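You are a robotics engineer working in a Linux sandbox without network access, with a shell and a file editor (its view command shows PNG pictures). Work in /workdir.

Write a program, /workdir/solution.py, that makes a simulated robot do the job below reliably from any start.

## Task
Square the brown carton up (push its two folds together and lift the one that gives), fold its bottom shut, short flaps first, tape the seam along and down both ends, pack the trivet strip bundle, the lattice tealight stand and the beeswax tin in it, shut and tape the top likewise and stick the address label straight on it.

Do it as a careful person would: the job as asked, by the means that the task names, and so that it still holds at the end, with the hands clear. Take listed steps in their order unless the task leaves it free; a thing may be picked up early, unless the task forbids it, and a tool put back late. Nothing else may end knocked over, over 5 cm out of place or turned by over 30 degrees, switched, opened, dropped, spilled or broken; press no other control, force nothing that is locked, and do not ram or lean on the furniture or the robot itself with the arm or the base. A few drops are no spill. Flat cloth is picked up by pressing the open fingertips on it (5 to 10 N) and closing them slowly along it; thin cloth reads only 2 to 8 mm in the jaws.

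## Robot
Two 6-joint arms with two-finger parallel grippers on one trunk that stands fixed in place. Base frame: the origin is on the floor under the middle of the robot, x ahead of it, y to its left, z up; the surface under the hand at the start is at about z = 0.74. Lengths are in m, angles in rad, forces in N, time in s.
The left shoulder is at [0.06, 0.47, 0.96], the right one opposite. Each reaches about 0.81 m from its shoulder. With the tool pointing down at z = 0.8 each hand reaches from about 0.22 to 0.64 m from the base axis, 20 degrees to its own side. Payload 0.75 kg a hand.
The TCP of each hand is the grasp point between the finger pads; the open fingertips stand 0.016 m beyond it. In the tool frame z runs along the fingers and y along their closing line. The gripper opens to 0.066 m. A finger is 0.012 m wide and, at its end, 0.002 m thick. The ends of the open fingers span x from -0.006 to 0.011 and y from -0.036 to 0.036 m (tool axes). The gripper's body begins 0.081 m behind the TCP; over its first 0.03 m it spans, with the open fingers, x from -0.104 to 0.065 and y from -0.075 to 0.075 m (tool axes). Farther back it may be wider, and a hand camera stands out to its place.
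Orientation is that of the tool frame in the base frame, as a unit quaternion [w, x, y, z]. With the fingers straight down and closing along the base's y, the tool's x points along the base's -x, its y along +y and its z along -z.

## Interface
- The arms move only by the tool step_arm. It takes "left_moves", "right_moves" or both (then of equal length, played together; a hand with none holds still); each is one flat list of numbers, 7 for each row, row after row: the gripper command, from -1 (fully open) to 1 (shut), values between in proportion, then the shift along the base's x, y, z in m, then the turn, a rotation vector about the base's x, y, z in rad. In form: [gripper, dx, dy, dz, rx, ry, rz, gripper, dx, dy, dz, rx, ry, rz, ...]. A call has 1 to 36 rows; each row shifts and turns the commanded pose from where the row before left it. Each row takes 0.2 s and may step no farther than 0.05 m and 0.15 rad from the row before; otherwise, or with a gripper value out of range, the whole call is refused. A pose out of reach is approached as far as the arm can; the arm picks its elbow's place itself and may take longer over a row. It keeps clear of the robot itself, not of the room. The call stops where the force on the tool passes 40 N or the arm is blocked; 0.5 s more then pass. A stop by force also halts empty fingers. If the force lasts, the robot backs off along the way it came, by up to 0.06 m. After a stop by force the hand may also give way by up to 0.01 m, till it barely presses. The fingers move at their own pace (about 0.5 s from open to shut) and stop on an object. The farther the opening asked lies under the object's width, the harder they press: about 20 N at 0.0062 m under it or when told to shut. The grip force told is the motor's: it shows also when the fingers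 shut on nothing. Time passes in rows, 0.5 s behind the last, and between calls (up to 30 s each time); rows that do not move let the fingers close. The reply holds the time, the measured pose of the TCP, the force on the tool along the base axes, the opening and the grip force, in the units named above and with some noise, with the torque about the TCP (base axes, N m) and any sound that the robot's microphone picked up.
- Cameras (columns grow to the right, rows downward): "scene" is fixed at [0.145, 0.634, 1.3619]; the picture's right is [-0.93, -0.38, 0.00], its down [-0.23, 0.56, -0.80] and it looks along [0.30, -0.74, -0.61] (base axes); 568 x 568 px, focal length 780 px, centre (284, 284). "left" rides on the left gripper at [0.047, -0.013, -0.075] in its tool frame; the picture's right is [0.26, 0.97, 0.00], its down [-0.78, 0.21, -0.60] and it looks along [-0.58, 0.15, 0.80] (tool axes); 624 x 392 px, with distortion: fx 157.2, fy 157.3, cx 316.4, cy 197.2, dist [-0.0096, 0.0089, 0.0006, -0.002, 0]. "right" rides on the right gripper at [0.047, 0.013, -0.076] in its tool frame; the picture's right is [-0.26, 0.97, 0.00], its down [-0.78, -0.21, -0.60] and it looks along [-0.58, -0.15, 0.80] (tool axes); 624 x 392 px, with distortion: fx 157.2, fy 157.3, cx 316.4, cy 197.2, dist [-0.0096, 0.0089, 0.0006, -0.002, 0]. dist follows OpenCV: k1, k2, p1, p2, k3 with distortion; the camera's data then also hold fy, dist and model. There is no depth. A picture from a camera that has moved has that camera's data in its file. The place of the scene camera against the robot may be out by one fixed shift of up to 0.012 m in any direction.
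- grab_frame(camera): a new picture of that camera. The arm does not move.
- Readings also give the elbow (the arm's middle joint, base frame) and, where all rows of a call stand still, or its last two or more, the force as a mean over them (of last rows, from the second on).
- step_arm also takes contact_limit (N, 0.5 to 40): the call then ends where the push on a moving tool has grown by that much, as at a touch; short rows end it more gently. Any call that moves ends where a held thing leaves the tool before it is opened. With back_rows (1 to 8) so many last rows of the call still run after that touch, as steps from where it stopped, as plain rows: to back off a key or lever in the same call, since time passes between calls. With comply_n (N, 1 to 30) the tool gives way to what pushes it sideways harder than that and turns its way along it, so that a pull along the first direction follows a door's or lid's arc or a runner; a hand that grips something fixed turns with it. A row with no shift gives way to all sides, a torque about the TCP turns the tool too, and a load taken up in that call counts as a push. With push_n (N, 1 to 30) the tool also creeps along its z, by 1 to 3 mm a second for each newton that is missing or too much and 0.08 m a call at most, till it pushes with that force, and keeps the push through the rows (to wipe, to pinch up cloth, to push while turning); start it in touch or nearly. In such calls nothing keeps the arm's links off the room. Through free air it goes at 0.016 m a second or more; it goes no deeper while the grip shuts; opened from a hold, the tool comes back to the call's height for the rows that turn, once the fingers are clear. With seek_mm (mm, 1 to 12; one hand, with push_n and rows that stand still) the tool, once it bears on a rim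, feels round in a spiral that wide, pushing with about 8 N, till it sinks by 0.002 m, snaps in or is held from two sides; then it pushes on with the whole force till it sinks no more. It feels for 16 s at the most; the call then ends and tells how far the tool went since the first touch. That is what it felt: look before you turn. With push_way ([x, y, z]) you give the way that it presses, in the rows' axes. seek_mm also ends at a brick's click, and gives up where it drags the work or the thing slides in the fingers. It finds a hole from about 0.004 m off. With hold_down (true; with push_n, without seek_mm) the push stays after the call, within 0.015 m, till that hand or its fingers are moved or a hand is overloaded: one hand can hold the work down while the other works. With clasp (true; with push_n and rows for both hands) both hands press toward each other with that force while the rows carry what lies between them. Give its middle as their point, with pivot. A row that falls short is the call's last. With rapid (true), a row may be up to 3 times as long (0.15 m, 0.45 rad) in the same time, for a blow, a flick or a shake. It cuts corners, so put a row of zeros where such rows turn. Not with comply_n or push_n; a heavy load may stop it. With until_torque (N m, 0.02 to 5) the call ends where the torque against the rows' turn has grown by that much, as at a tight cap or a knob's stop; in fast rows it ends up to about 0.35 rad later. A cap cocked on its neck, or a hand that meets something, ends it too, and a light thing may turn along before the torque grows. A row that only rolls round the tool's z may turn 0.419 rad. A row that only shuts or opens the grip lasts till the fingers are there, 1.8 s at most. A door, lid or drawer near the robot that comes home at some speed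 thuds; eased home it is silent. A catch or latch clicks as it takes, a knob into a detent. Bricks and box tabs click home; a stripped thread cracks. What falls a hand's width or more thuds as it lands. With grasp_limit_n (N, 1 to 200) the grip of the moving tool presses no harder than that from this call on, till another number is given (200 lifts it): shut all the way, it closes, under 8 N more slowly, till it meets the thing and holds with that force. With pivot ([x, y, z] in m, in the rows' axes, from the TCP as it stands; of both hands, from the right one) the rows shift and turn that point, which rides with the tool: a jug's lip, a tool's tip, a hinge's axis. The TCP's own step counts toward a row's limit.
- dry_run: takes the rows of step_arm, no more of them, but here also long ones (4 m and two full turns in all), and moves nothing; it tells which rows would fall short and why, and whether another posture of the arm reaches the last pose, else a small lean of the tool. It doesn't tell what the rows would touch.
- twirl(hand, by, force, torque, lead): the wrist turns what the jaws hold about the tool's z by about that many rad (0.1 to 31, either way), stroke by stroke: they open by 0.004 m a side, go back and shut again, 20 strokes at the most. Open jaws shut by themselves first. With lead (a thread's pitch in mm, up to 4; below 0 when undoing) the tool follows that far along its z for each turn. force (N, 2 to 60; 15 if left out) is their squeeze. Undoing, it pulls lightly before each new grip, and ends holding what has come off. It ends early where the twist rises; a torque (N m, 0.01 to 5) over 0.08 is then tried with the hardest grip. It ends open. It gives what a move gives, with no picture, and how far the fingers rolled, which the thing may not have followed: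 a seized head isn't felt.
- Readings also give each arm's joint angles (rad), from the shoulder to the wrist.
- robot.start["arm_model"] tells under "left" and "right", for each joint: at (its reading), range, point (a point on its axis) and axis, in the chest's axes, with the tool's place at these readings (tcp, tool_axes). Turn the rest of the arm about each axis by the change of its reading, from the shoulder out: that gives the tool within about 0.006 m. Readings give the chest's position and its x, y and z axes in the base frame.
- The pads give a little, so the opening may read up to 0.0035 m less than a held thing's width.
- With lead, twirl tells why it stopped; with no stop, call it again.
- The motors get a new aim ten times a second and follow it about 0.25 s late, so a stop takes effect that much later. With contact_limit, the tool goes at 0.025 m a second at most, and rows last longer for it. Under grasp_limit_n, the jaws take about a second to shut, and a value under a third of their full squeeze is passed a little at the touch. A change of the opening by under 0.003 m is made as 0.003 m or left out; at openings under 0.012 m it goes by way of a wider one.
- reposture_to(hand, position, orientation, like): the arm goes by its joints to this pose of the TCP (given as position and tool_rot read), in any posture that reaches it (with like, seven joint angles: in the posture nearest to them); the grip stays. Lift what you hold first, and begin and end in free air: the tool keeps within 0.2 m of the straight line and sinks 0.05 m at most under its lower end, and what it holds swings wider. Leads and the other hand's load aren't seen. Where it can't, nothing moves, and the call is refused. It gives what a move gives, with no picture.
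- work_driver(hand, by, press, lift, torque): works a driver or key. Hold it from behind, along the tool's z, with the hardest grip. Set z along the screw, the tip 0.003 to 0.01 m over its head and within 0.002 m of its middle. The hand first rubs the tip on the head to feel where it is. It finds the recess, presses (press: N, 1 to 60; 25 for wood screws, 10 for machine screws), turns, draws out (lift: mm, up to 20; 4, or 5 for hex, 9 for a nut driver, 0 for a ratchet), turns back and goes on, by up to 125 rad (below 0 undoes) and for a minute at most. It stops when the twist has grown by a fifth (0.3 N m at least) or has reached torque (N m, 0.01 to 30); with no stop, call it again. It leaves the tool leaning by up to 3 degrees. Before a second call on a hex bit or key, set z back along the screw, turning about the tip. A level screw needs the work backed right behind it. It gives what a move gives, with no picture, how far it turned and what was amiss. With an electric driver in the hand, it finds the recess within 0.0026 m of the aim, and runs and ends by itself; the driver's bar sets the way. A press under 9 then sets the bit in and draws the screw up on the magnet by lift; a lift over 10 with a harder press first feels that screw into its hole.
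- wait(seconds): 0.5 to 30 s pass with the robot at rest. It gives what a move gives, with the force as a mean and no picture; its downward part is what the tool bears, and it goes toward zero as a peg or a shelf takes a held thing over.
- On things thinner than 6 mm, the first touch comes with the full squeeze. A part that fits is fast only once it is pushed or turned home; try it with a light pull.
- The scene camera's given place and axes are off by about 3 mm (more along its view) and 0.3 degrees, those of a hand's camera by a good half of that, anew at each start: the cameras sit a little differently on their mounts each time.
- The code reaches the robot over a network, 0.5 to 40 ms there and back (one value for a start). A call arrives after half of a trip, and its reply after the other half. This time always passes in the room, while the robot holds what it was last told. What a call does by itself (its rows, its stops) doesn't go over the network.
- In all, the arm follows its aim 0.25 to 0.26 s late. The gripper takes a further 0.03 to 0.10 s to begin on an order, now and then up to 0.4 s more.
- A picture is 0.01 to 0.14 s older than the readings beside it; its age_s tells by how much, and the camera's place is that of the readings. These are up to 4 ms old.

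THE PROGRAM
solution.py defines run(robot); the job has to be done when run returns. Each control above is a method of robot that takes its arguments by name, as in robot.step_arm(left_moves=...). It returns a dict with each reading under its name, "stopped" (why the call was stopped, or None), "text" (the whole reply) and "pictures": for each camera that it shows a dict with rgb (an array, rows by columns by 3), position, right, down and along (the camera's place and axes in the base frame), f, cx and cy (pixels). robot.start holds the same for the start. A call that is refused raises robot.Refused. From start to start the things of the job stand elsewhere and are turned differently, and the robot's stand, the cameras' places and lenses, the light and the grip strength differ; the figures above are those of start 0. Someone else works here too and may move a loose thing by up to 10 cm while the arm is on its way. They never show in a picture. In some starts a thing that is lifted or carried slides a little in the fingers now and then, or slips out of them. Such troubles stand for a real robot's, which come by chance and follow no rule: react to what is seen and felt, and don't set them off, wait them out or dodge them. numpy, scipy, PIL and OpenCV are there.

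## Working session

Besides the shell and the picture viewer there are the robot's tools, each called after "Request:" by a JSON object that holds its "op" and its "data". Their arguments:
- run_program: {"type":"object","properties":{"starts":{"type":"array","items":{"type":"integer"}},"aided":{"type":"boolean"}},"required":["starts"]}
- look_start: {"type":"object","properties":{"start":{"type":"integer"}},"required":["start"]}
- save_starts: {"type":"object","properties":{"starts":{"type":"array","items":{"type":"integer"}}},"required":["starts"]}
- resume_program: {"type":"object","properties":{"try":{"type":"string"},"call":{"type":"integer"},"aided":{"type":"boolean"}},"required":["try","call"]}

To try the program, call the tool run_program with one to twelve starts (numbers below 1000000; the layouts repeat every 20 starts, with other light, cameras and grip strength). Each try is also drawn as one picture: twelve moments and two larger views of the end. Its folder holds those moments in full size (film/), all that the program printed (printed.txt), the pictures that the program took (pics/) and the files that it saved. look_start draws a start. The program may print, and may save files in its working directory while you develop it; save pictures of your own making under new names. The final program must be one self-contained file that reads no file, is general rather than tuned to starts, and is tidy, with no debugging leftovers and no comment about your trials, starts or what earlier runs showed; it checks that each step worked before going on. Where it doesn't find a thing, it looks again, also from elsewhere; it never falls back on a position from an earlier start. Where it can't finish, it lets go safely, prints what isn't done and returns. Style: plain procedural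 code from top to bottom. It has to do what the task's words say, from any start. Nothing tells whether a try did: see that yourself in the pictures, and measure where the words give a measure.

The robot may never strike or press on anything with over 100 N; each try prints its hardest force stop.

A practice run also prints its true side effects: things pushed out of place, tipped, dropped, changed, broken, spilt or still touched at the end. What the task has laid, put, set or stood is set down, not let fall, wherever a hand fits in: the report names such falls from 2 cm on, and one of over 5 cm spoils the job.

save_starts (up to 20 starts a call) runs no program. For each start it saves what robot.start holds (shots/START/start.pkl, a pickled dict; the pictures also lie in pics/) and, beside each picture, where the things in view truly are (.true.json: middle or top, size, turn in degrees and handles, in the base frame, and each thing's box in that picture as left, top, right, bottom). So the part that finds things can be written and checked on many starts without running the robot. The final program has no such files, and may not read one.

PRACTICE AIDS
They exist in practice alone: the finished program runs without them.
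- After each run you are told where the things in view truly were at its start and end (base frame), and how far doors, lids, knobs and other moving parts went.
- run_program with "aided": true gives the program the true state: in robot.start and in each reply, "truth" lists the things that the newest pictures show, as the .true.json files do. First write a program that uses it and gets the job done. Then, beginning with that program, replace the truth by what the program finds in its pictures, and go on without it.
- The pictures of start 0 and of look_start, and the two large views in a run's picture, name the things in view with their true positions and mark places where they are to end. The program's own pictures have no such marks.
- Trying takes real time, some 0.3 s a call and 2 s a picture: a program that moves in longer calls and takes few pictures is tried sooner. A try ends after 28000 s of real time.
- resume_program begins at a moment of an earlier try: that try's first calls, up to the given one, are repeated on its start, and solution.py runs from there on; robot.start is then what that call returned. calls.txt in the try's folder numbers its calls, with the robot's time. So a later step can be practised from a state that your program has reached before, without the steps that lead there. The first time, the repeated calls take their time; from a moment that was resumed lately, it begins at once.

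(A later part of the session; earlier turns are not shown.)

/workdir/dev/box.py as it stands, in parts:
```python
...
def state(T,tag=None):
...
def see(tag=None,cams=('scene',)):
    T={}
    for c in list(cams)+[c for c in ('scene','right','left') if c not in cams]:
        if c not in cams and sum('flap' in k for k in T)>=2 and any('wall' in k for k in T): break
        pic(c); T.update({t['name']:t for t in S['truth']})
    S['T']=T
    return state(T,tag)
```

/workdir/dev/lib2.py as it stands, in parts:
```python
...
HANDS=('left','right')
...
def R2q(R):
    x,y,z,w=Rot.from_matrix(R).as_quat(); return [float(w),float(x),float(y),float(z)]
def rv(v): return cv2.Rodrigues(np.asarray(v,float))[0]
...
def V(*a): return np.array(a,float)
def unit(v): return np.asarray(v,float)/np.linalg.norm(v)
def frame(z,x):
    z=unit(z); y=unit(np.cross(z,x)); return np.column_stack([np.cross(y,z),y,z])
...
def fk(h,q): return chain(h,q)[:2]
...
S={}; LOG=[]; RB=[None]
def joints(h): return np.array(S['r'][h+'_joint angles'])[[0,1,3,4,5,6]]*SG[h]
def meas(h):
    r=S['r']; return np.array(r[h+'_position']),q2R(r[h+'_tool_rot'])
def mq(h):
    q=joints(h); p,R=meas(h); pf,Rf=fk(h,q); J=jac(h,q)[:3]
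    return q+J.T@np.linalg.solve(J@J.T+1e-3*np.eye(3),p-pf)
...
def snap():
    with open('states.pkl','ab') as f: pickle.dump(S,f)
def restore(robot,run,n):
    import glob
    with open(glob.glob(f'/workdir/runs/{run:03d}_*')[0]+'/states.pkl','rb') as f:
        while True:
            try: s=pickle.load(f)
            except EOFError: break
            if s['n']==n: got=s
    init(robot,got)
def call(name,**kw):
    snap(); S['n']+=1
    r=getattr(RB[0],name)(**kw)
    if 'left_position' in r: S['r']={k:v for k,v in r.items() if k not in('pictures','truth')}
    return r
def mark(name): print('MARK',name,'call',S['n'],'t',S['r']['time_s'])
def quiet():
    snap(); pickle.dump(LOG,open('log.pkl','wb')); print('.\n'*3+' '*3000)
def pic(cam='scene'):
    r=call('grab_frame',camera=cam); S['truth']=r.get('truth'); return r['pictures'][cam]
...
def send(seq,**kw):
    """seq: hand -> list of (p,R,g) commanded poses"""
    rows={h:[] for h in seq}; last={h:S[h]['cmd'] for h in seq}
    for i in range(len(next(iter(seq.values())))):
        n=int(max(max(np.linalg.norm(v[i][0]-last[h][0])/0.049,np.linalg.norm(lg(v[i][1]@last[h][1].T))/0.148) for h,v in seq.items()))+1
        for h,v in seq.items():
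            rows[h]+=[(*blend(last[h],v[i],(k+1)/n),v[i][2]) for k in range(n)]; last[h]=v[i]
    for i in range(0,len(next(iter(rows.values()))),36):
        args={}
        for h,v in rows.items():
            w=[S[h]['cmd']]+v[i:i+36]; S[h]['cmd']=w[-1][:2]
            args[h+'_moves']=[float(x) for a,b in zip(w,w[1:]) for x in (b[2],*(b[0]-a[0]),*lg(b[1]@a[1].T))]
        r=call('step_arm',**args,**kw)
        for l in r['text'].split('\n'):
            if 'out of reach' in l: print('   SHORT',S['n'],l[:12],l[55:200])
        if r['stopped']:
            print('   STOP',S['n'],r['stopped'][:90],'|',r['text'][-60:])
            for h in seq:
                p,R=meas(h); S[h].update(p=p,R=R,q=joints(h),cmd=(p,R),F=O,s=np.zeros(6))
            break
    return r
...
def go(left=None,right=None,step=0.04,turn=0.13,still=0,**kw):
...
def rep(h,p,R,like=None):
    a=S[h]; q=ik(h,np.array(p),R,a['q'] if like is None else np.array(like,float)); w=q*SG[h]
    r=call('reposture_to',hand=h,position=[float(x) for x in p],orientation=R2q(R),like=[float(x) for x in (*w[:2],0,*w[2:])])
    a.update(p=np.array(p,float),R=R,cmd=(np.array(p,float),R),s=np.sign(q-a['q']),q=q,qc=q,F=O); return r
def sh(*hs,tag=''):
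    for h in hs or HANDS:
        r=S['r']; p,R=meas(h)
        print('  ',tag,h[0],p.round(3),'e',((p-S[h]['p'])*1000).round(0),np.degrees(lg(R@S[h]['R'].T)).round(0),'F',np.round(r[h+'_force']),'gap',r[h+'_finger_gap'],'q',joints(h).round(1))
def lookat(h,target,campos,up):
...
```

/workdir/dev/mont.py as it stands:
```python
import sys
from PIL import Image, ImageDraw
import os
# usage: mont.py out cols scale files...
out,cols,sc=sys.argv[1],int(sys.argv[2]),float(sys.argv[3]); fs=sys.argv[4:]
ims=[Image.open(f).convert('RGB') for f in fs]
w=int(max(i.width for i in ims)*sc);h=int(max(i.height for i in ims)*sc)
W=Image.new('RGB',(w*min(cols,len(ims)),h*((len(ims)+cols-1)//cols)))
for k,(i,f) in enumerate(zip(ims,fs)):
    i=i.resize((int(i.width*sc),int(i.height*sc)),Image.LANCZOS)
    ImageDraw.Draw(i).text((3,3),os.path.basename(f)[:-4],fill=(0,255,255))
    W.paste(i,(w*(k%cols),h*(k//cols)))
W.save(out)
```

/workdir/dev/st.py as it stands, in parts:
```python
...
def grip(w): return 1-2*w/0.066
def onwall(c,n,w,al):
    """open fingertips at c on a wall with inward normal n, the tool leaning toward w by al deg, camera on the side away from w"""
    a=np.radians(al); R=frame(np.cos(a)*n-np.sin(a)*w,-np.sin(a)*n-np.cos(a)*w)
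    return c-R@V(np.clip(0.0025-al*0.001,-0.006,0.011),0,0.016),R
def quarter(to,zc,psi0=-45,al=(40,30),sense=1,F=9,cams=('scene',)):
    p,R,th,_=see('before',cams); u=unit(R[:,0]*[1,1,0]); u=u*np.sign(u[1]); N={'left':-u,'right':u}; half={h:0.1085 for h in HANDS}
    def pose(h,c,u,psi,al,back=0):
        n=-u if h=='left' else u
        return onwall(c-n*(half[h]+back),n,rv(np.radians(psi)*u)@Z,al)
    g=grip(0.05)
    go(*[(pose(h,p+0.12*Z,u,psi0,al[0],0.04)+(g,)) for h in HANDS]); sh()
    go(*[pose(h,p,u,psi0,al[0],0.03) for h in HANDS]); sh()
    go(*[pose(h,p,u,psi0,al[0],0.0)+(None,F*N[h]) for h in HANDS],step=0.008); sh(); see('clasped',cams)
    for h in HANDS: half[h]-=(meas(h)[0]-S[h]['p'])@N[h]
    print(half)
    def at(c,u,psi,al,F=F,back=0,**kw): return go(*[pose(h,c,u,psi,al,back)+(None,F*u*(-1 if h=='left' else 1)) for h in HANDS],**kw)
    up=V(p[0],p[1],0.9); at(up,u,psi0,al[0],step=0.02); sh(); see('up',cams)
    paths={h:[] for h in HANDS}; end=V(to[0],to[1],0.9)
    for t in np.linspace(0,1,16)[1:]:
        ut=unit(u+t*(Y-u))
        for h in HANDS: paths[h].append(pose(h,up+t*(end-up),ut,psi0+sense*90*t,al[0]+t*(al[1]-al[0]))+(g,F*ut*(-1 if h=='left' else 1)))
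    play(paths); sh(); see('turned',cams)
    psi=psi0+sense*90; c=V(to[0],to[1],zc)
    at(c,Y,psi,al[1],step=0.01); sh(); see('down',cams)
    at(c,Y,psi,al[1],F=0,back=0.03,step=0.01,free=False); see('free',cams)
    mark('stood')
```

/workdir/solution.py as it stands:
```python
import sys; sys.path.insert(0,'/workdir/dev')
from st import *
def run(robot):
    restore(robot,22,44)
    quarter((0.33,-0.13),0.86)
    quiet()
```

```bash
cd /workdir && python3 - <<'EOF'
s=open('dev/lib2.py').read()
s=s.replace('''def call(name,**kw):
    snap(); S['n']+=1
''','''def call(name,**kw):
    if RB[0] is None:
        S['n']+=1; return {'text':'','stopped':None,'dry':1,'pictures':{'scene':0,'left':0,'right':0}}
    snap(); S['n']+=1
''')
s=s.replace('''def joints(h): return''','''def joints(h): return S[h]['q'] if RB[0] is None else''')
s=s.replace('''def meas(h):
''','''def meas(h):
    if RB[0] is None: return S[h]['p'],S[h]['R']
''')
s=s.replace('''            if 'out of reach' in l: print('   SHORT',S['n'],l[:12],l[55:200])
''','''            if 'out of reach' in l:
                print('   SHORT',S['n'],l[:12],l[55:200]); h=l.split()[0]
                if h in seq and not r['stopped']:
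                    a=S[h]; q=mq(h); a.update(q=q,cmd=fk(h,q+a['bias']),s=np.zeros(6)); a['p'],a['R']=meas(h)
''')
s=s.replace('''def quiet():
''','''def quiet():
    if RB[0] is None: return
''')
s=s.replace('''def sh(*hs,tag=''):
    for h in hs or HANDS:
''','''def sh(*hs,tag=''):
    for h in hs or HANDS:
        if RB[0] is None: print('  ',tag,h[0],S[h]['p'].round(3),'q',S[h]['q'].round(1)); continue
''')
open('dev/lib2.py','w').write(s)
s=open('dev/box.py').read()
s=s.replace('''    T={}
    for c in''','''    T={}
    if RB[0] is None: return state(S['T'],tag)
    for c in''')
open('dev/box.py','w').write(s)
s=open('dev/st.py').read()
s=s.replace('''camera on the side away from w"""
    a=np.radians(al); R=frame(np.cos(a)*n-np.sin(a)*w,-np.sin(a)*n-np.cos(a)*w)
    return c-R@V(np.clip(0.0025-al*0.001,-0.006,0.011),0,0.016),R''','''camera on the side of w"""
    a=np.radians(al); R=frame(np.cos(a)*n-np.sin(a)*w,np.sin(a)*n+np.cos(a)*w)
    return c-R@V(np.clip(0.0025+al*0.001,-0.006,0.011),0,0.016),R''')
s=s.replace('''    go(*[(pose(h,p+0.12*Z,u,psi0,al[0],0.04)+(g,)) for h in HANDS]); sh()
''','''    for h in HANDS: rep(h,*pose(h,p+0.12*Z,u,psi0,al[0],0.05),like=(*S[h]['q'][:3],*((-2,1,0) if h=='left' else (1.5,1,0))))
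    go(*[(pose(h,p+0.1*Z,u,psi0,al[0],0.04)+(g,)) for h in HANDS]); sh()
''')
open('dev/st.py','w').write(s)
EOF
cat > dev/dry <<'EOF'
#!/bin/bash
cd /tmp && python3 -c "
import sys; sys.path.insert(0,'/workdir')
import solution; solution.run(None)" | cut -c1-${1:-170}
EOF
chmod +x dev/dry; dev/dry
```

```text
before n=44 t=38 [ 0.37  -0.114  0.813] yaw -96 Z [ 0.99 -0.11  0.  ] th 79  
    l [0.387 0.053 0.914] q [-0.8  0.3  2.1 -2.3  0.4  0.3]
    r [ 0.35  -0.281  0.914] q [ 0.2 -0.1  2.7  2.2  0.7 -0.4]
    l [0.386 0.043 0.814] q [-0.8  0.6  2.  -2.6  0.6  0.7]
    r [ 0.351 -0.271  0.814] q [ 0.3  0.4  2.7  2.5  1.1 -0.9]
    l [0.383 0.013 0.814] q [-0.9  0.7  1.9 -2.7  0.6  0.7]
    r [ 0.355 -0.241  0.814] q [ 0.4  0.5  2.6  2.6  1.  -0.9]
clasped n=49 t=38 [ 0.37  -0.114  0.813] yaw -96 Z [ 0.99 -0.11  0.  ] th 79  
{'left': np.float64(0.1085), 'right': np.float64(0.1085)}
    l [0.383 0.013 0.901] q [-0.9  0.4  2.  -2.5  0.4  0.4]
    r [ 0.355 -0.241  0.901] q [ 0.4  0.   2.6  2.4  0.7 -0.6]
up n=50 t=38 [ 0.37  -0.114  0.813] yaw -96 Z [ 0.99 -0.11  0.  ] th 79  
    l [ 0.329 -0.002  0.899] q [-0.7  0.6  1.7 -1.5  1.1 -1.8]
    r [ 0.329 -0.258  0.899] q [0.1 0.4 2.1 1.1 1.4 1.5]
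turned n=51 t=38 [ 0.37  -0.114  0.813] yaw -96 Z [ 0.99 -0.11  0.  ] th 79  
    l [ 0.329 -0.002  0.859] q [-0.7  0.7  1.6 -1.5  1.1 -1.7]
    r [ 0.329 -0.258  0.859] q [0.1 0.5 2.1 1.2 1.4 1.3]
down n=52 t=38 [ 0.37  -0.114  0.813] yaw -96 Z [ 0.99 -0.11  0.  ] th 79  
free n=53 t=38 [ 0.37  -0.114  0.813] yaw -96 Z [ 0.99 -0.11  0.  ] th 79  
MARK stood call 53 t 37.6
```

Request:
{"op": "resume_program", "data": {"try": "022_start2", "call": 44, "aided": true}}

```text
start 2: the program ran to its end; ended at 54 s after 15 calls; force stops 0; side effects: order carton back is still touched; picture: runs/024_start2/film.png
truly, at the start (base frame, m): brown carton middle [0.371, -0.112, 0.742], turned -94.0 degrees; trivet strip bundle middle [0.488, 0.189, 0.749], turned 120.0 degrees; brown carton inside top [0.326, -0.11, 0.813], turned -94.0 degrees; lattice tealight stand middle [0.52, 0.034, 0.76], turned -112.0 degrees; beeswax tin middle [0.327, 0.083, 0.75], turned 36.0 degrees; address label middle [0.62, 0.187, 0.815], turned -103.0 degrees; brown carton left bottom flap middle [0.291, -0.072, 0.748], turned to 0.0 degrees (shut 90.0, open 0.0); brown carton front bottom flap middle [0.285, -0.107, 0.742], turned to 0.0 degrees (shut 90.0, open 0.0); brown carton left wall middle [0.373, -0.077, 0.748], turned to 2.0 degrees (shut 90.0, open 0.0); brown carton back bottom flap middle [0.276, -0.247, 0.751], turned to 0.0 degrees (shut 90.0, open 0.0); brown carton back wall middle [0.362, -0.252, 0.751], turned to 178.0 degrees (shut 90.0, open 0.0); brown carton left top flap middle [0.455, -0.082, 0.748], turned to 0.0 degrees (shut 90.0, open 0.0); brown carton front top flap middle [0.457, -0.118, 0.742], turned to 0.0 degrees (shut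 90.0, open 0.0); label feeder middle [0.645, 0.181, 0.777], turned -103.0 degrees; brown carton back top flap middle [0.448, -0.257, 0.751], turned to 0.0 degrees (shut 90.0, open 0.0); leaflet middle [0.694, -0.167, 0.873], turned -91.0 degrees
truly, at the end (base frame, m): brown carton middle [0.379, -0.005, 0.742], turned -100.0 degrees; trivet strip bundle middle [0.488, 0.189, 0.749], turned 120.0 degrees; brown carton inside top [0.336, 0.003, 0.813], turned -100.0 degrees; lattice tealight stand middle [0.546, 0.073, 0.76], turned -154.0 degrees; beeswax tin middle [0.338, 0.134, 0.75], turned 35.0 degrees; address label middle [0.62, 0.187, 0.815], turned -103.0 degrees; brown carton left bottom flap middle [0.308, 0.063, 0.792], turned to 0.0 degrees (shut 90.0, open 0.0); brown carton left wall middle [0.389, 0.049, 0.792], turned to 42.1 degrees (shut 90.0, open 0.0); brown carton back bottom flap middle [0.277, -0.092, 0.839], turned to 0.0 degrees (shut 90.0, open 0.0); brown carton back wall middle [0.362, -0.107, 0.839], turned to 137.9 degrees (shut 90.0, open 0.0); brown carton front bottom flap middle [0.294, 0.01, 0.742], turned to 0.1 degrees (shut 90.0, open 0.0); brown carton right wall middle [0.352, -0.161, 0.789], turned to 42.1 degrees (shut 90.0, open 0.0); brown carton left top flap middle [0.47, 0.034, 0.791], turned to 1.4 degrees (shut 90.0, open 0.0); brown carton right top flap middle [0.433, -0.175, 0.789], turned to -0.0 degrees (shut 90.0, open 0.0); brown carton right bottom flap middle [0.271, -0.146, 0.789], turned to -0.0 degrees (shut 90.0, open 0.0); brown carton back top flap middle [0.447, -0.122, 0.839], turned to 0.0 degrees (shut 90.0, open 0.0)
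truly, parts that move: brown carton left bottom flap turns from 90 (shut) to 0 (open) degrees: 0 at the start, 0 to 0 on the way, 0 at the end; brown carton front bottom flap turns from 90 (shut) to 0 (open) degrees: 0 at the start, 0 to 0.1 on the way, 0.1 at the end; brown carton left wall turns from 90 (shut) to 0 (open) degrees: 2 at the start, 2 to 79.1 on the way, 42.1 at the end; brown carton back bottom flap turns from 90 (shut) to 0 (open) degrees: 0 at the start, 0 to 0 on the way, 0 at the end; brown carton back wall turns from 90 (shut) to 0 (open) degrees: 178 at the start, 100.9 to 178 on the way, 137.9 at the end; brown carton left top flap turns from 90 (shut) to 0 (open) degrees: 0 at the start, 0 to 1.5 on the way, 1.4 at the end; brown carton front top flap turns from 90 (shut) to 0 (open) degrees: 0 at the start, 0 to 0 on the way, 0 at the end; brown carton back top flap turns from 90 (shut) to 0 (open) degrees: 0 at the start, 0 to 0 on the way, 0 at the end
```

```bash
cd /workdir && dev/p
```

```text
/workdir/runs/024_start2
before n=45 t=38 [ 0.37  -0.114  0.812] yaw -96 Z [ 0.99 -0.11 -0.  ] th 79  
    l [0.387 0.054 0.914] e [-0.  1.  1.] [0. 0. 0.] F [-3.  4.  3.] gap 0.0496 q [-0.8  0.3  2.1 -2.3  0.4  0.3]
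    r [ 0.352 -0.282  0.915] e [ 2. -1.  1.] [ 0.  0. -0.] F [ 1. -0.  4.] gap 0.0496 q [ 0.2 -0.1  2.7  2.1  0.7 -0.4]
    l [0.386 0.044 0.815] e [0. 2. 1.] [ 0. -0.  0.] F [-3.  5.  3.] gap 0.0496 q [-0.8  0.6  2.  -2.6  0.6  0.7]
    r [ 0.354 -0.271  0.815] e [3. 0. 1.] [-0. -0. -0.] F [-2. -2.  4.] gap 0.0496 q [ 0.3  0.4  2.7  2.5  1.1 -0.9]
    l [ 0.37  -0.001  0.822] e [-13. -14.   8.] [-1. -1. -2.] F [-4.  8.  4.] gap 0.0496 q [-0.9  0.7  1.9 -2.7  0.6  0.7]
    r [ 0.353 -0.232  0.817] e [-2.  9.  3.] [ 1. -1.  2.] F [-3. -5.  3.] gap 0.0496 q [ 0.4  0.5  2.6  2.6  1.  -0.9]
clasped n=51 t=46 [ 0.387 -0.124  0.827] yaw -86 Z [ 1.    0.06 -0.  ] th 68  
{'left': np.float64(0.09316935114448664), 'right': np.float64(0.09983881248519627)}
    l [ 0.363 -0.02   0.907] e [-18. -17.   6.] [-1. -1. -3.] F [-0.  1. -4.] gap 0.0493 q [-0.9  0.5  1.9 -2.5  0.4  0.4]
    r [ 0.351 -0.224  0.906] e [-4.  9.  5.] [ 1. -1.  2.] F [-0. -3. -7.] gap 0.0496 q [ 0.5  0.   2.6  2.5  0.7 -0.6]
up n=53 t=48 [ 0.379 -0.11   0.849] yaw -90 Z [ 1.   -0.01 -0.  ] th 59  
    l [ 0.317 -0.028  0.904] e [-12. -11.   5.] [-1. -1. -1.] F [-6.  5.  2.] gap 0.0496 q [-0.8  0.7  1.6 -1.5  1.1 -1.8]
    r [ 0.324 -0.24   0.9  ] e [-5.  9.  1.] [1. 0. 1.] F [-6. -0.  2.] gap 0.0496 q [0.2 0.4 2.1 1.2 1.4 1.5]
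turned n=55 t=51 [ 0.365 -0.088  0.809] yaw -99 Z [ 0.99 -0.15 -0.  ] th 70  
    l [ 0.32  -0.03   0.868] e [ -9. -12.   9.] [-1. -1. -1.] F [-1.  1.  4.] gap 0.0496 q [-0.8  0.7  1.6 -1.6  1.1 -1.7]
    r [ 0.326 -0.24   0.862] e [-3.  9.  3.] [ 1. -0.  1.] F [-5. -1.  4.] gap 0.0493 q [0.2 0.5 2.1 1.2 1.4 1.3]
down n=57 t=53 [ 0.369 -0.071  0.793] yaw -99 Z [ 0.99 -0.15  0.  ] th 45 lt=1 
free n=59 t=54 [ 0.37  -0.056  0.79 ] yaw -100 Z [ 0.98 -0.17 -0.  ] th 42  
MARK stood call 59 t 54.0
```

```bash
cd /workdir && ls runs/024_start2/pics | head -30; python3 dev/mont.py /tmp/m.png 3 0.75 $(ls runs/024_start2/pics/*scene.png | tail -6)
```

```text
052_scene.json
052_scene.png
053_scene.json
053_scene.png
060_scene.json
060_scene.png
062_scene.json
062_scene.png
064_scene.json
064_scene.png
066_scene.json
066_scene.png
068_scene.json
068_scene.png
```

View /tmp/m.png

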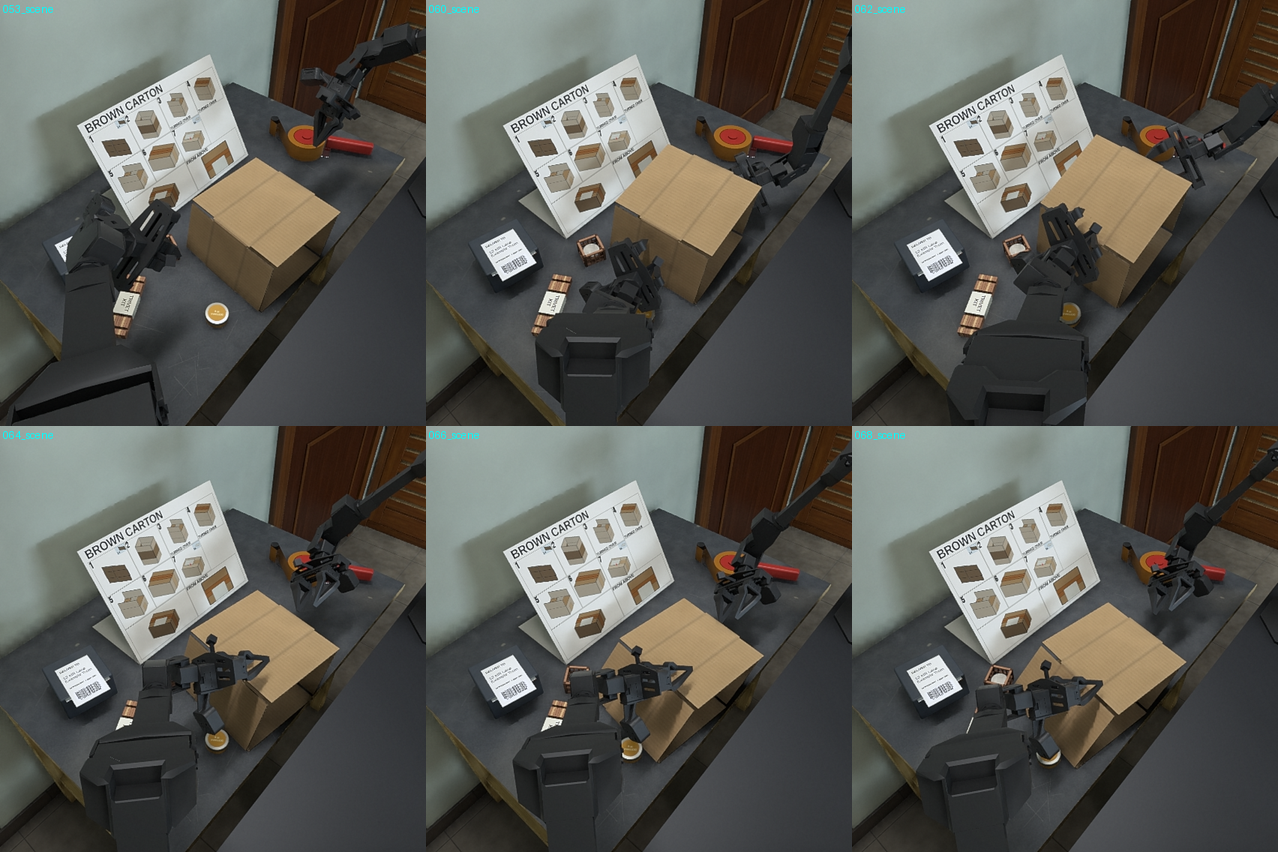

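```bash
cd /workdir && cat > solution.py <<'EOF'
import sys; sys.path.insert(0,'/workdir/dev')
from st import *
def run(robot):
    restore(robot,24,49)
    p,R,th,_=see('before'); u=unit(R[:,0]*[1,1,0]); u=u*np.sign(u[1])
    def pose(h,c,psi,al,back=0):
        n=-u if h=='left' else u
        return onwall(c-n*(0.1085+back),n,rv(np.radians(psi)*u)@Z,al)
    for b in (0.006,0.0,-0.004,-0.008,-0.012,-0.016):
        go(*[pose(h,p,-45,40,b) for h in HANDS],step=0.004,free=False); sh(); q=see(b); print('      X',q[1][:,0])
        if b in(0,-0.008): pic('left'); pic('right')
    quiet()
EOF
```

```text
(no output)
```

Request:
{"op": "resume_program", "data": {"try": "024_start2", "call": 49, "aided": true}}

```text
start 2: the program ran to its end; ended at 50 s after 17 calls; force stops 0; side effects: none; picture: runs/025_start2/film.png
truly, at the start (base frame, m): brown carton middle [0.371, -0.112, 0.742], turned -94.0 degrees; trivet strip bundle middle [0.488, 0.189, 0.749], turned 120.0 degrees; brown carton inside top [0.326, -0.11, 0.813], turned -94.0 degrees; lattice tealight stand middle [0.52, 0.034, 0.76], turned -112.0 degrees; beeswax tin middle [0.327, 0.083, 0.75], turned 36.0 degrees; address label middle [0.62, 0.187, 0.815], turned -103.0 degrees; brown carton left bottom flap middle [0.291, -0.072, 0.748], turned to 0.0 degrees (shut 90.0, open 0.0); brown carton front bottom flap middle [0.285, -0.107, 0.742], turned to 0.0 degrees (shut 90.0, open 0.0); brown carton left wall middle [0.373, -0.077, 0.748], turned to 2.0 degrees (shut 90.0, open 0.0); brown carton back bottom flap middle [0.276, -0.247, 0.751], turned to 0.0 degrees (shut 90.0, open 0.0); brown carton back wall middle [0.362, -0.252, 0.751], turned to 178.0 degrees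 (shut 90.0, open 0.0); brown carton left top flap middle [0.455, -0.082, 0.748], turned to 0.0 degrees (shut 90.0, open 0.0); brown carton front top flap middle [0.457, -0.118, 0.742], turned to 0.0 degrees (shut 90.0, open 0.0); label feeder middle [0.645, 0.181, 0.777], turned -103.0 degrees; brown carton back top flap middle [0.448, -0.257, 0.751], turned to 0.0 degrees (shut 90.0, open 0.0); leaflet middle [0.694, -0.167, 0.873], turned -91.0 degrees
truly, at the end (base frame, m): brown carton middle [0.371, -0.101, 0.742], turned -96.0 degrees; trivet strip bundle middle [0.488, 0.189, 0.749], turned 120.0 degrees; lattice tealight stand middle [0.522, 0.038, 0.76], turned -114.0 degrees; beeswax tin middle [0.327, 0.083, 0.75], turned 36.0 degrees; address label middle [0.62, 0.187, 0.815], turned -103.0 degrees; brown carton right wall middle [0.358, -0.221, 0.812], turned to 79.1 degrees (shut 90.0, open 0.0); brown carton left wall middle [0.382, -0.008, 0.813], turned to 79.1 degrees (shut 90.0, open 0.0); brown carton left top flap middle [0.463, -0.018, 0.813], turned to 1.3 degrees (shut 90.0, open 0.0); brown carton right top flap middle [0.44, -0.23, 0.812], turned to 0.0 degrees (shut 90.0, open 0.0); brown carton right bottom flap middle [0.276, -0.212, 0.812], turned to 0.0 degrees (shut 90.0, open 0.0); brown carton left bottom flap middle [0.3, 0.001, 0.813], turned to 0.0 degrees (shut 90.0, open 0.0); brown carton back wall middle [0.369, -0.127, 0.883], turned to 100.9 degrees (shut 90.0, open 0.0); brown carton back top flap middle [0.454, -0.137, 0.883], turned to 0.0 degrees (shut 90.0, open 0.0); brown carton back bottom flap middle [0.283, -0.118, 0.883], turned to 0.0 degrees (shut 90.0, open 0.0); brown carton front bottom flap middle [0.286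, -0.092, 0.742], turned to 0.0 degrees (shut 90.0, open 0.0); red tape gun middle [0.45, -0.525, 0.769], turned 24.0 degrees
truly, parts that move: brown carton left bottom flap turns from 90 (shut) to 0 (open) degrees: 0 at the start, 0 to 0 on the way, 0 at the end; brown carton front bottom flap turns from 90 (shut) to 0 (open) degrees: 0 at the start, 0 to 0 on the way, 0 at the end; brown carton left wall turns from 90 (shut) to 0 (open) degrees: 2 at the start, 2 to 79.1 on the way, 79.1 at the end; brown carton back bottom flap turns from 90 (shut) to 0 (open) degrees: 0 at the start, 0 to 0 on the way, 0 at the end; brown carton back wall turns from 90 (shut) to 0 (open) degrees: 178 at the start, 100.9 to 178 on the way, 100.9 at the end; brown carton left top flap turns from 90 (shut) to 0 (open) degrees: 0 at the start, 0 to 1.3 on the way, 1.3 at the end; brown carton front top flap turns from 90 (shut) to 0 (open) degrees: 0 at the start, 0 to 0 on the way, 0 at the end; brown carton back top flap turns from 90 (shut) to 0 (open) degrees: 0 at the start, 0 to 0 on the way, 0 at the end
```

```bash
cd /workdir && dev/p; python3 dev/mont.py /tmp/m.png 2 1 $(ls runs/025_start2/pics/*{left,right}.png | sort | tail -4)
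```

```text
/workdir/runs/025_start2
before n=50 t=44 [ 0.37  -0.114  0.812] yaw -96 Z [ 0.99 -0.11 -0.  ] th 79  
    l [0.406 0.069 0.81 ] e [23. 50. -4.] [1. 0. 3.] F [ 2. -3. -2.] gap 0.0496 q [-0.7  0.6  2.  -2.6  0.6  0.7]
    r [ 0.359 -0.291  0.811] e [  5. -43.  -3.] [-1. -0. -2.] F [3. 2. 2.] gap 0.0496 q [ 0.2  0.5  2.7  2.5  1.1 -0.9]
0.006 n=52 t=45 [ 0.37  -0.114  0.812] yaw -96 Z [ 0.99 -0.11 -0.  ] th 79  
      X [-0.1092 -0.994  -0.0009]
    l [0.404 0.062 0.806] e [22. 49. -8.] [1. 0. 3.] F [-5.  5.  4.] gap 0.0496 q [-0.8  0.6  2.  -2.6  0.6  0.7]
    r [ 0.36  -0.285  0.809] e [  5. -44.  -5.] [-1.  0. -3.] F [-2. -2.  5.] gap 0.0496 q [ 0.3  0.5  2.7  2.5  1.1 -0.9]
0.0 n=54 t=46 [ 0.37  -0.114  0.812] yaw -96 Z [ 0.99 -0.11 -0.  ] th 79  
      X [-0.1092 -0.994  -0.0009]
    l [0.403 0.058 0.805] e [21. 49. -8.] [1. 0. 3.] F [-4.  5.  4.] gap 0.0496 q [-0.8  0.6  2.  -2.7  0.6  0.7]
    r [ 0.359 -0.28   0.809] e [  4. -43.  -5.] [-1.  0. -3.] F [-3. -2.  2.] gap 0.0496 q [ 0.3  0.5  2.7  2.5  1.1 -0.9]
-0.004 n=58 t=47 [ 0.37  -0.114  0.812] yaw -96 Z [ 0.99 -0.11 -0.  ] th 79  
      X [-0.1092 -0.994  -0.0009]
    l [0.403 0.054 0.806] e [22. 49. -7.] [1. 0. 3.] F [-3.  5.  4.] gap 0.0496 q [-0.8  0.6  2.  -2.7  0.6  0.7]
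    r [ 0.36  -0.276  0.809] e [  5. -43.  -5.] [-1.  0. -3.] F [-4. -2.  5.] gap 0.0496 q [ 0.3  0.5  2.6  2.6  1.1 -0.9]
-0.008 n=60 t=48 [ 0.37  -0.114  0.812] yaw -96 Z [ 0.99 -0.11 -0.  ] th 79  
      X [-0.1092 -0.994  -0.0009]
    l [0.403 0.05  0.806] e [21. 49. -8.] [1. 0. 3.] F [-4.  5.  4.] gap 0.0496 q [-0.8  0.6  2.  -2.7  0.6  0.7]
    r [ 0.36  -0.271  0.809] e [  4. -42.  -5.] [-1.  0. -3.] F [-4. -2.  4.] gap 0.0496 q [ 0.3  0.5  2.6  2.6  1.1 -0.9]
-0.012 n=64 t=49 [ 0.37  -0.114  0.812] yaw -96 Z [ 0.99 -0.11 -0.  ] th 79  
      X [-0.1092 -0.994  -0.0009]
    l [0.401 0.046 0.805] e [21. 49. -8.] [1. 1. 3.] F [-3.  5.  3.] gap 0.0496 q [-0.8  0.6  2.  -2.7  0.6  0.7]
    r [ 0.36  -0.267  0.809] e [  4. -42.  -5.] [-1.  0. -3.] F [-3. -3.  2.] gap 0.0496 q [ 0.3  0.5  2.6  2.6  1.1 -0.9]
-0.016 n=66 t=50 [ 0.37  -0.114  0.812] yaw -96 Z [ 0.99 -0.11 -0.  ] th 79  
      X [-0.1092 -0.994  -0.0009]
```

View /tmp/m.png

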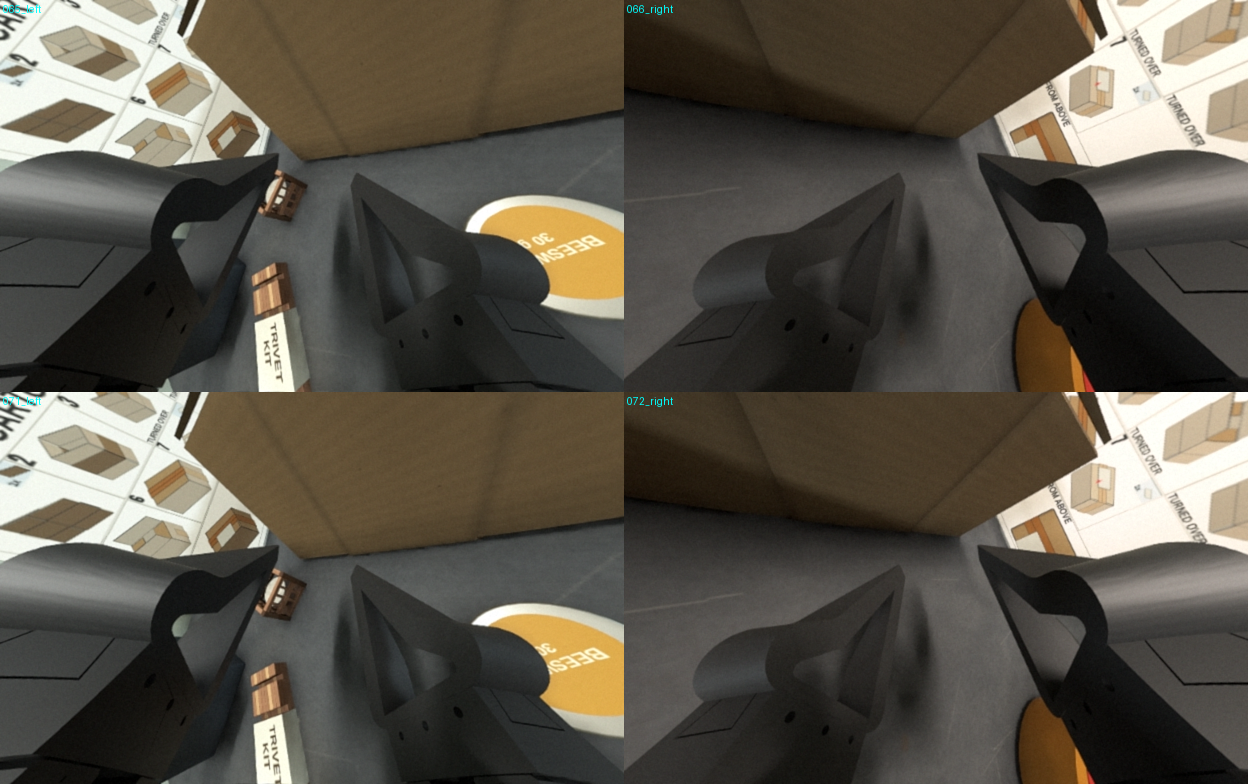

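```bash
cd /workdir && python3 - <<'EOF'
s=open('dev/lib2.py').read()
s=s.replace('''    snap(); S['n']+=1
    r=getattr(RB[0],name)(**kw)
    if 'left_position' in r: S['r']={k:v for k,v in r.items() if k not in('pictures','truth')}
''','''    S['n']+=1
    r=getattr(RB[0],name)(**kw)
    if 'left_position' in r: S['r']={k:v for k,v in r.items() if k not in('pictures','truth')}
    snap()
''')
s=s.replace('''    r=call('reposture_to',hand=h,position=[float(x) for x in p],orientation=R2q(R),like=[float(x) for x in (*w[:2],0,*w[2:])])
    a.update(p=np.array(p,float),R=R,cmd=(np.array(p,float),R),s=np.sign(q-a['q']),q=q,qc=q,F=O); return r''','''    a.update(p=np.array(p,float),R=R,cmd=(np.array(p,float),R),s=np.sign(q-a['q']),q=q,qc=q,F=O)
    return call('reposture_to',hand=h,position=[float(x) for x in p],orientation=R2q(R),like=[float(x) for x in (*w[:2],0,*w[2:])])''')
s=s.replace('''def mark(name): print(''','''def mark(name):
    if RB[0] is not None: snap()
    print(''')
open('dev/lib2.py','w').write(s)
EOF
cat > solution.py <<'EOF'
import sys; sys.path.insert(0,'/workdir/dev')
from st import *
def run(robot):
    restore(robot,22,44)
    p,R,th,_=see('before'); u=unit(R[:,0]*[1,1,0]); u=u*np.sign(u[1])
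    def pose(h,c,psi,al,back=0):
        n=-u if h=='left' else u
        return onwall(c-n*(0.1085+back),n,rv(np.radians(psi)*u)@Z,al)
    for h in HANDS: rep(h,*pose(h,p+0.12*Z,-45,40,0.05),like=(*S[h]['q'][:3],*((-2,1,0) if h=='left' else (1.5,1,0))))
    go(*[(pose(h,p+0.1*Z,-45,40,0.04)+(grip(0.05),)) for h in HANDS])
    go(*[pose(h,p,-45,40,0.03) for h in HANDS]); mark('beside')
    for b in (0.006,0.0,-0.004,-0.008,-0.012,-0.016):
        go(*[pose(h,p,-45,40,b) for h in HANDS],step=0.004,free=False); sh(); q=see(b); print('      X',q[1][:,0])
        if b in(0,-0.008): pic('left'); pic('right')
    quiet()
EOF
```

```text
(no output)
```

Request:
{"op": "resume_program", "data": {"try": "022_start2", "call": 44, "aided": true}}

```text
start 2: the program ran to its end; ended at 51 s after 21 calls; force stops 0; side effects: order carton right is still touched; order carton left is still touched; picture: runs/026_start2/film.png
truly, at the start (base frame, m): brown carton middle [0.371, -0.112, 0.742], turned -94.0 degrees; trivet strip bundle middle [0.488, 0.189, 0.749], turned 120.0 degrees; brown carton inside top [0.326, -0.11, 0.813], turned -94.0 degrees; lattice tealight stand middle [0.52, 0.034, 0.76], turned -112.0 degrees; beeswax tin middle [0.327, 0.083, 0.75], turned 36.0 degrees; address label middle [0.62, 0.187, 0.815], turned -103.0 degrees; brown carton left bottom flap middle [0.291, -0.072, 0.748], turned to 0.0 degrees (shut 90.0, open 0.0); brown carton front bottom flap middle [0.285, -0.107, 0.742], turned to 0.0 degrees (shut 90.0, open 0.0); brown carton left wall middle [0.373, -0.077, 0.748], turned to 2.0 degrees (shut 90.0, open 0.0); brown carton back bottom flap middle [0.276, -0.247, 0.751], turned to 0.0 degrees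 (shut 90.0, open 0.0); brown carton back wall middle [0.362, -0.252, 0.751], turned to 178.0 degrees (shut 90.0, open 0.0); brown carton left top flap middle [0.455, -0.082, 0.748], turned to 0.0 degrees (shut 90.0, open 0.0); brown carton front top flap middle [0.457, -0.118, 0.742], turned to 0.0 degrees (shut 90.0, open 0.0); label feeder middle [0.645, 0.181, 0.777], turned -103.0 degrees; brown carton back top flap middle [0.448, -0.257, 0.751], turned to 0.0 degrees (shut 90.0, open 0.0); leaflet middle [0.694, -0.167, 0.873], turned -91.0 degrees
truly, at the end (base frame, m): brown carton middle [0.383, -0.11, 0.761], turned -89.0 degrees; trivet strip bundle middle [0.488, 0.189, 0.749], turned 120.0 degrees; lattice tealight stand middle [0.522, 0.038, 0.76], turned -114.0 degrees; beeswax tin middle [0.327, 0.083, 0.75], turned 36.0 degrees; address label middle [0.62, 0.187, 0.815], turned -103.0 degrees; brown carton left wall middle [0.383, -0.02, 0.812], turned to 66.7 degrees (shut 90.0, open 0.0); brown carton right wall middle [0.385, -0.23, 0.85], turned to 66.7 degrees (shut 90.0, open 0.0); brown carton left top flap middle [0.465, -0.02, 0.812], turned to 1.3 degrees (shut 90.0, open 0.0); brown carton right bottom flap middle [0.302, -0.231, 0.85], turned to 0.0 degrees (shut 90.0, open 0.0); brown carton left bottom flap middle [0.3, -0.021, 0.812], turned to 0.0 degrees (shut 90.0, open 0.0); brown carton right top flap middle [0.467, -0.229, 0.85], turned to 0.0 degrees (shut 90.0, open 0.0); brown carton back wall middle [0.384, -0.14, 0.901], turned to 113.3 degrees (shut 90.0, open 0.0); brown carton back bottom flap middle [0.297, -0.141, 0.901], turned to 0.0 degrees (shut 90.0, open 0.0); brown carton front bottom flap middle [0.297,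 -0.111, 0.761], turned to 0.0 degrees (shut 90.0, open 0.0); brown carton back top flap middle [0.47, -0.139, 0.901], turned to 0.0 degrees (shut 90.0, open 0.0); red tape gun middle [0.45, -0.525, 0.769], turned 24.0 degrees
truly, parts that move: brown carton left bottom flap turns from 90 (shut) to 0 (open) degrees: 0 at the start, 0 to 0 on the way, 0 at the end; brown carton front bottom flap turns from 90 (shut) to 0 (open) degrees: 0 at the start, 0 to 0 on the way, 0 at the end; brown carton left wall turns from 90 (shut) to 0 (open) degrees: 2 at the start, 2 to 79.1 on the way, 66.7 at the end; brown carton back bottom flap turns from 90 (shut) to 0 (open) degrees: 0 at the start, 0 to 0 on the way, 0 at the end; brown carton back wall turns from 90 (shut) to 0 (open) degrees: 178 at the start, 100.9 to 178 on the way, 113.3 at the end; brown carton left top flap turns from 90 (shut) to 0 (open) degrees: 0 at the start, 0 to 1.3 on the way, 1.3 at the end; brown carton front top flap turns from 90 (shut) to 0 (open) degrees: 0 at the start, 0 to 0 on the way, 0 at the end; brown carton back top flap turns from 90 (shut) to 0 (open) degrees: 0 at the start, 0 to 0 on the way, 0 at the end
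```

```bash
cd /workdir && dev/p; python3 dev/mont.py /tmp/m.png 2 1 $(ls runs/026_start2/pics/*{left,right}.png | sort | tail -4)
```

```text
/workdir/runs/026_start2
before n=45 t=38 [ 0.37  -0.114  0.812] yaw -96 Z [ 0.99 -0.11 -0.  ] th 79  
MARK beside call 49 t 44.3
    l [0.384 0.02  0.813] e [ 0.  2. -0.] [-0.  0.  0.] F [-3.  6.  3.] gap 0.0496 q [-0.9  0.7  2.  -2.7  0.6  0.7]
    r [ 0.354 -0.246  0.813] e [ 0.  1. -1.] [-0. -0. -0.] F [-4. -3.  4.] gap 0.0496 q [ 0.4  0.5  2.6  2.6  1.1 -0.9]
0.006 n=51 t=46 [ 0.37  -0.114  0.812] yaw -96 Z [ 0.99 -0.11 -0.  ] th 79  
      X [-0.1092 -0.994  -0.0009]
    l [0.383 0.012 0.813] e [ 0. -0. -1.] [-0.  0.  0.] F [-3.  6.  4.] gap 0.0496 q [-0.9  0.7  1.9 -2.7  0.6  0.7]
    r [ 0.357 -0.242  0.812] e [ 2. -0. -2.] [-0. -0. -0.] F [-3. -3.  4.] gap 0.0496 q [ 0.4  0.5  2.6  2.6  1.  -0.9]
0.0 n=53 t=47 [ 0.37  -0.114  0.812] yaw -96 Z [ 0.99 -0.11 -0.  ] th 79  
      X [-0.1092 -0.994  -0.0009]
    l [0.382 0.009 0.813] e [ 0.  0. -1.] [-0.  0.  0.] F [-4.  5.  4.] gap 0.0496 q [-0.9  0.7  1.9 -2.7  0.6  0.7]
    r [ 0.357 -0.238  0.811] e [ 2. -1. -2.] [-0. -0. -0.] F [-2. -3.  1.] gap 0.0496 q [ 0.4  0.5  2.6  2.7  1.  -0.9]
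-0.004 n=57 t=48 [ 0.369 -0.118  0.811] yaw -96 Z [ 0.99 -0.11 -0.  ] th 76  
      X [-0.1096 -0.994   0.0001]
    l [0.384 0.008 0.812] e [ 3.  3. -1.] [0. 0. 0.] F [-3.  6.  4.] gap 0.0496 q [-0.9  0.7  1.9 -2.7  0.6  0.7]
    r [ 0.357 -0.235  0.812] e [ 1. -2. -2.] [-0. -0. -1.] F [-3. -4.  3.] gap 0.0496 q [ 0.5  0.5  2.6  2.7  1.  -0.9]
-0.008 n=59 t=49 [ 0.381 -0.12   0.812] yaw -90 Z [ 1.   -0.01 -0.  ] th 75  
      X [-0.0086 -1.     -0.    ]
    l [0.386 0.004 0.812] e [ 5.  4. -2.] [0. 0. 1.] F [-4.  9.  4.] gap 0.0496 q [-0.9  0.7  1.9 -2.7  0.6  0.7]
    r [ 0.358 -0.233  0.811] e [ 2. -4. -2.] [-0. -0. -1.] F [-3. -5.  3.] gap 0.0496 q [ 0.5  0.5  2.6  2.7  1.  -0.9]
-0.012 n=63 t=50 [ 0.38  -0.122  0.819] yaw -91 Z [ 1.   -0.02 -0.  ] th 75  
      X [-0.0191 -0.9979  0.0618]
    l [0.384 0.001 0.812] e [ 3.  4. -2.] [0. 0. 1.] F [-2.  8.  4.] gap 0.0496 q [-0.9  0.7  1.9 -2.7  0.6  0.7]
    r [ 0.358 -0.228  0.811] e [ 2. -3. -3.] [-0. -0. -1.] F [-3. -5.  4.] gap 0.0496 q [ 0.5  0.5  2.6  2.7  1.  -0.9]
-0.016 n=65 t=51 [ 0.384 -0.125  0.831] yaw -90 Z [ 1.    0.01 -0.  ] th 67  
      X [ 0.0085 -0.983   0.1834]
```

View /tmp/m.png

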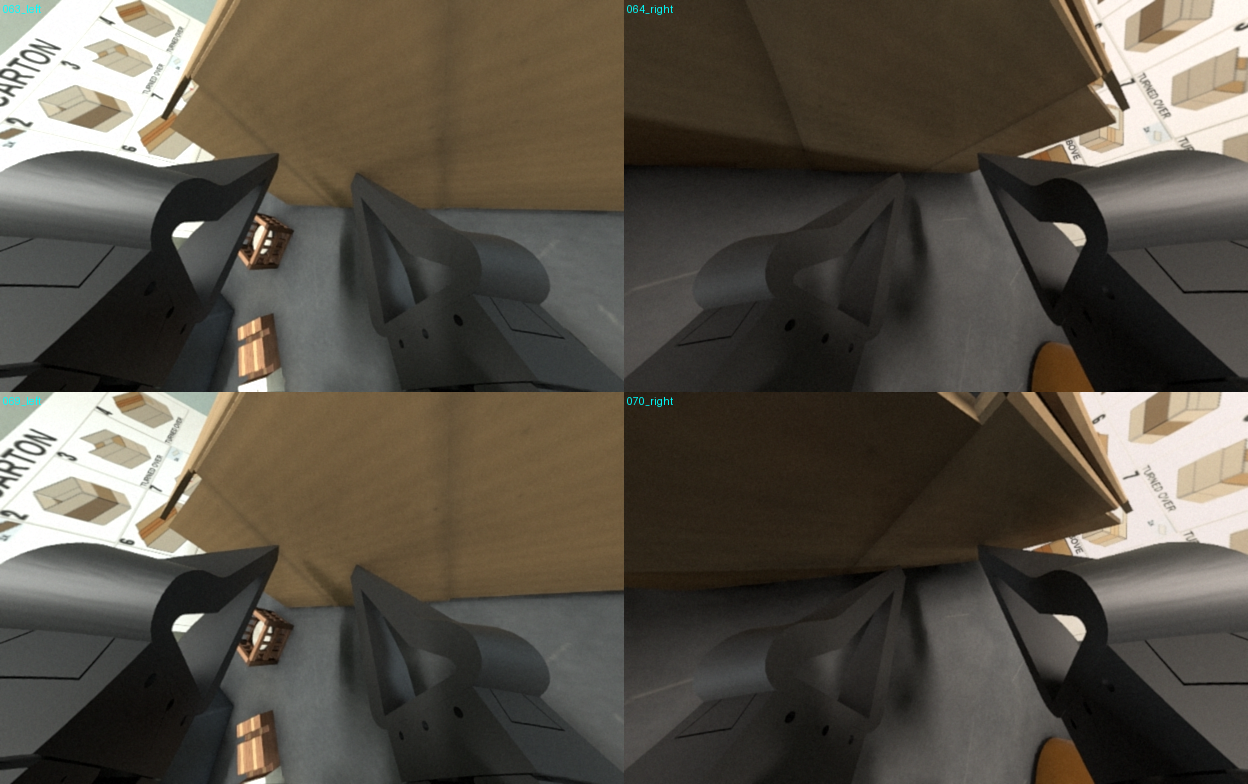

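```bash
cd /workdir && cat dev/top.py; cat runs/026_start2/pics/070_right.json; ls runs/026_start2/pics | tail -22 | tr '\n' ' '
```

```text
import numpy as np, cv2, pickle, sys, json
def proj(c,P):
    d=P-np.array(c['position']); z=d@np.array(c['along']); x=d@np.array(c['right'])/z; y=d@np.array(c['down'])/z
    if 'dist' in c:
        k1,k2,p1,p2,k3=c['dist']; r2=x*x+y*y; k=1+k1*r2+k2*r2*r2+k3*r2**3
        x,y=x*k+2*p1*x*y+p2*(r2+2*x*x),y*k+p1*(r2+2*y*y)+2*p2*x*y
    u=c['cx']+c['f']*x; v=c['cy']+c.get('fy',c['f'])*y
    return np.where(z>0,u,-1),np.where(z>0,v,-1)
def top(c,z=0.74,xr=(0.05,0.85),yr=(-0.8,0.4),res=0.0025,grid=0.1):
    xs=np.arange(xr[1],xr[0],-res); ys=np.arange(yr[1],yr[0],-res)
    P=np.stack([*np.meshgrid(xs,ys,indexing='ij'),np.full((len(xs),len(ys)),z)],-1)
    u,v=proj(c,P); im=cv2.remap(c['rgb'],u.astype('f4'),v.astype('f4'),cv2.INTER_CUBIC)
    if grid:
      for x in np.arange(np.ceil(xr[0]/grid)*grid,xr[1],grid):
        for y in np.arange(np.ceil(yr[0]/grid)*grid,yr[1],grid):
            cv2.circle(im,(int(round((yr[1]-y)/res)),int(round((xr[1]-x)/res))),1,(0,255,0) if abs(y)>1e-6 and abs(x-0.4)>1e-6 else (255,255,0),-1)
    return im
def load(f):
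    c=json.load(open(f[:-4]+'.json')); c['rgb']=cv2.imread(f)[...,::-1].copy(); return c
if __name__=='__main__':
    ims=[]
    for s in range(20):
        d=pickle.load(open(f'shots/{s}/start.pkl','rb')); im=top(d['pictures']['scene']); cv2.putText(im,str(s),(5,25),0,0.9,(0,255,255),2); ims.append(im)
    W=np.vstack([np.hstack(ims[i:i+4]) for i in range(0,20,4)])
    cv2.imwrite('/tmp/a.png',W[...,::-1])
{"position": [0.3032, -0.2574, 0.8807], "right": [0.7943, -0.2614, 0.5485], "down": [-0.1129, -0.9505, -0.2894], "along": [0.597, 0.1679, -0.7845], "f": 157.2, "cx": 316.4, "cy": 197.2, "fy": 157.3, "dist": [-0.0096, 0.0089, 0.0006, -0.002, 0], "model": "radial", "age_s": 0.039}053_scene.json 053_scene.png 060_scene.json 060_scene.png 062_scene.json 062_scene.png 063_left.json 063_left.png 064_right.json 064_right.png 066_scene.json 066_scene.png 068_scene.json 068_scene.png 069_left.json 069_left.png 070_right.json 070_right.png 072_scene.json 072_scene.png 074_scene.json 074_scene.png 
```

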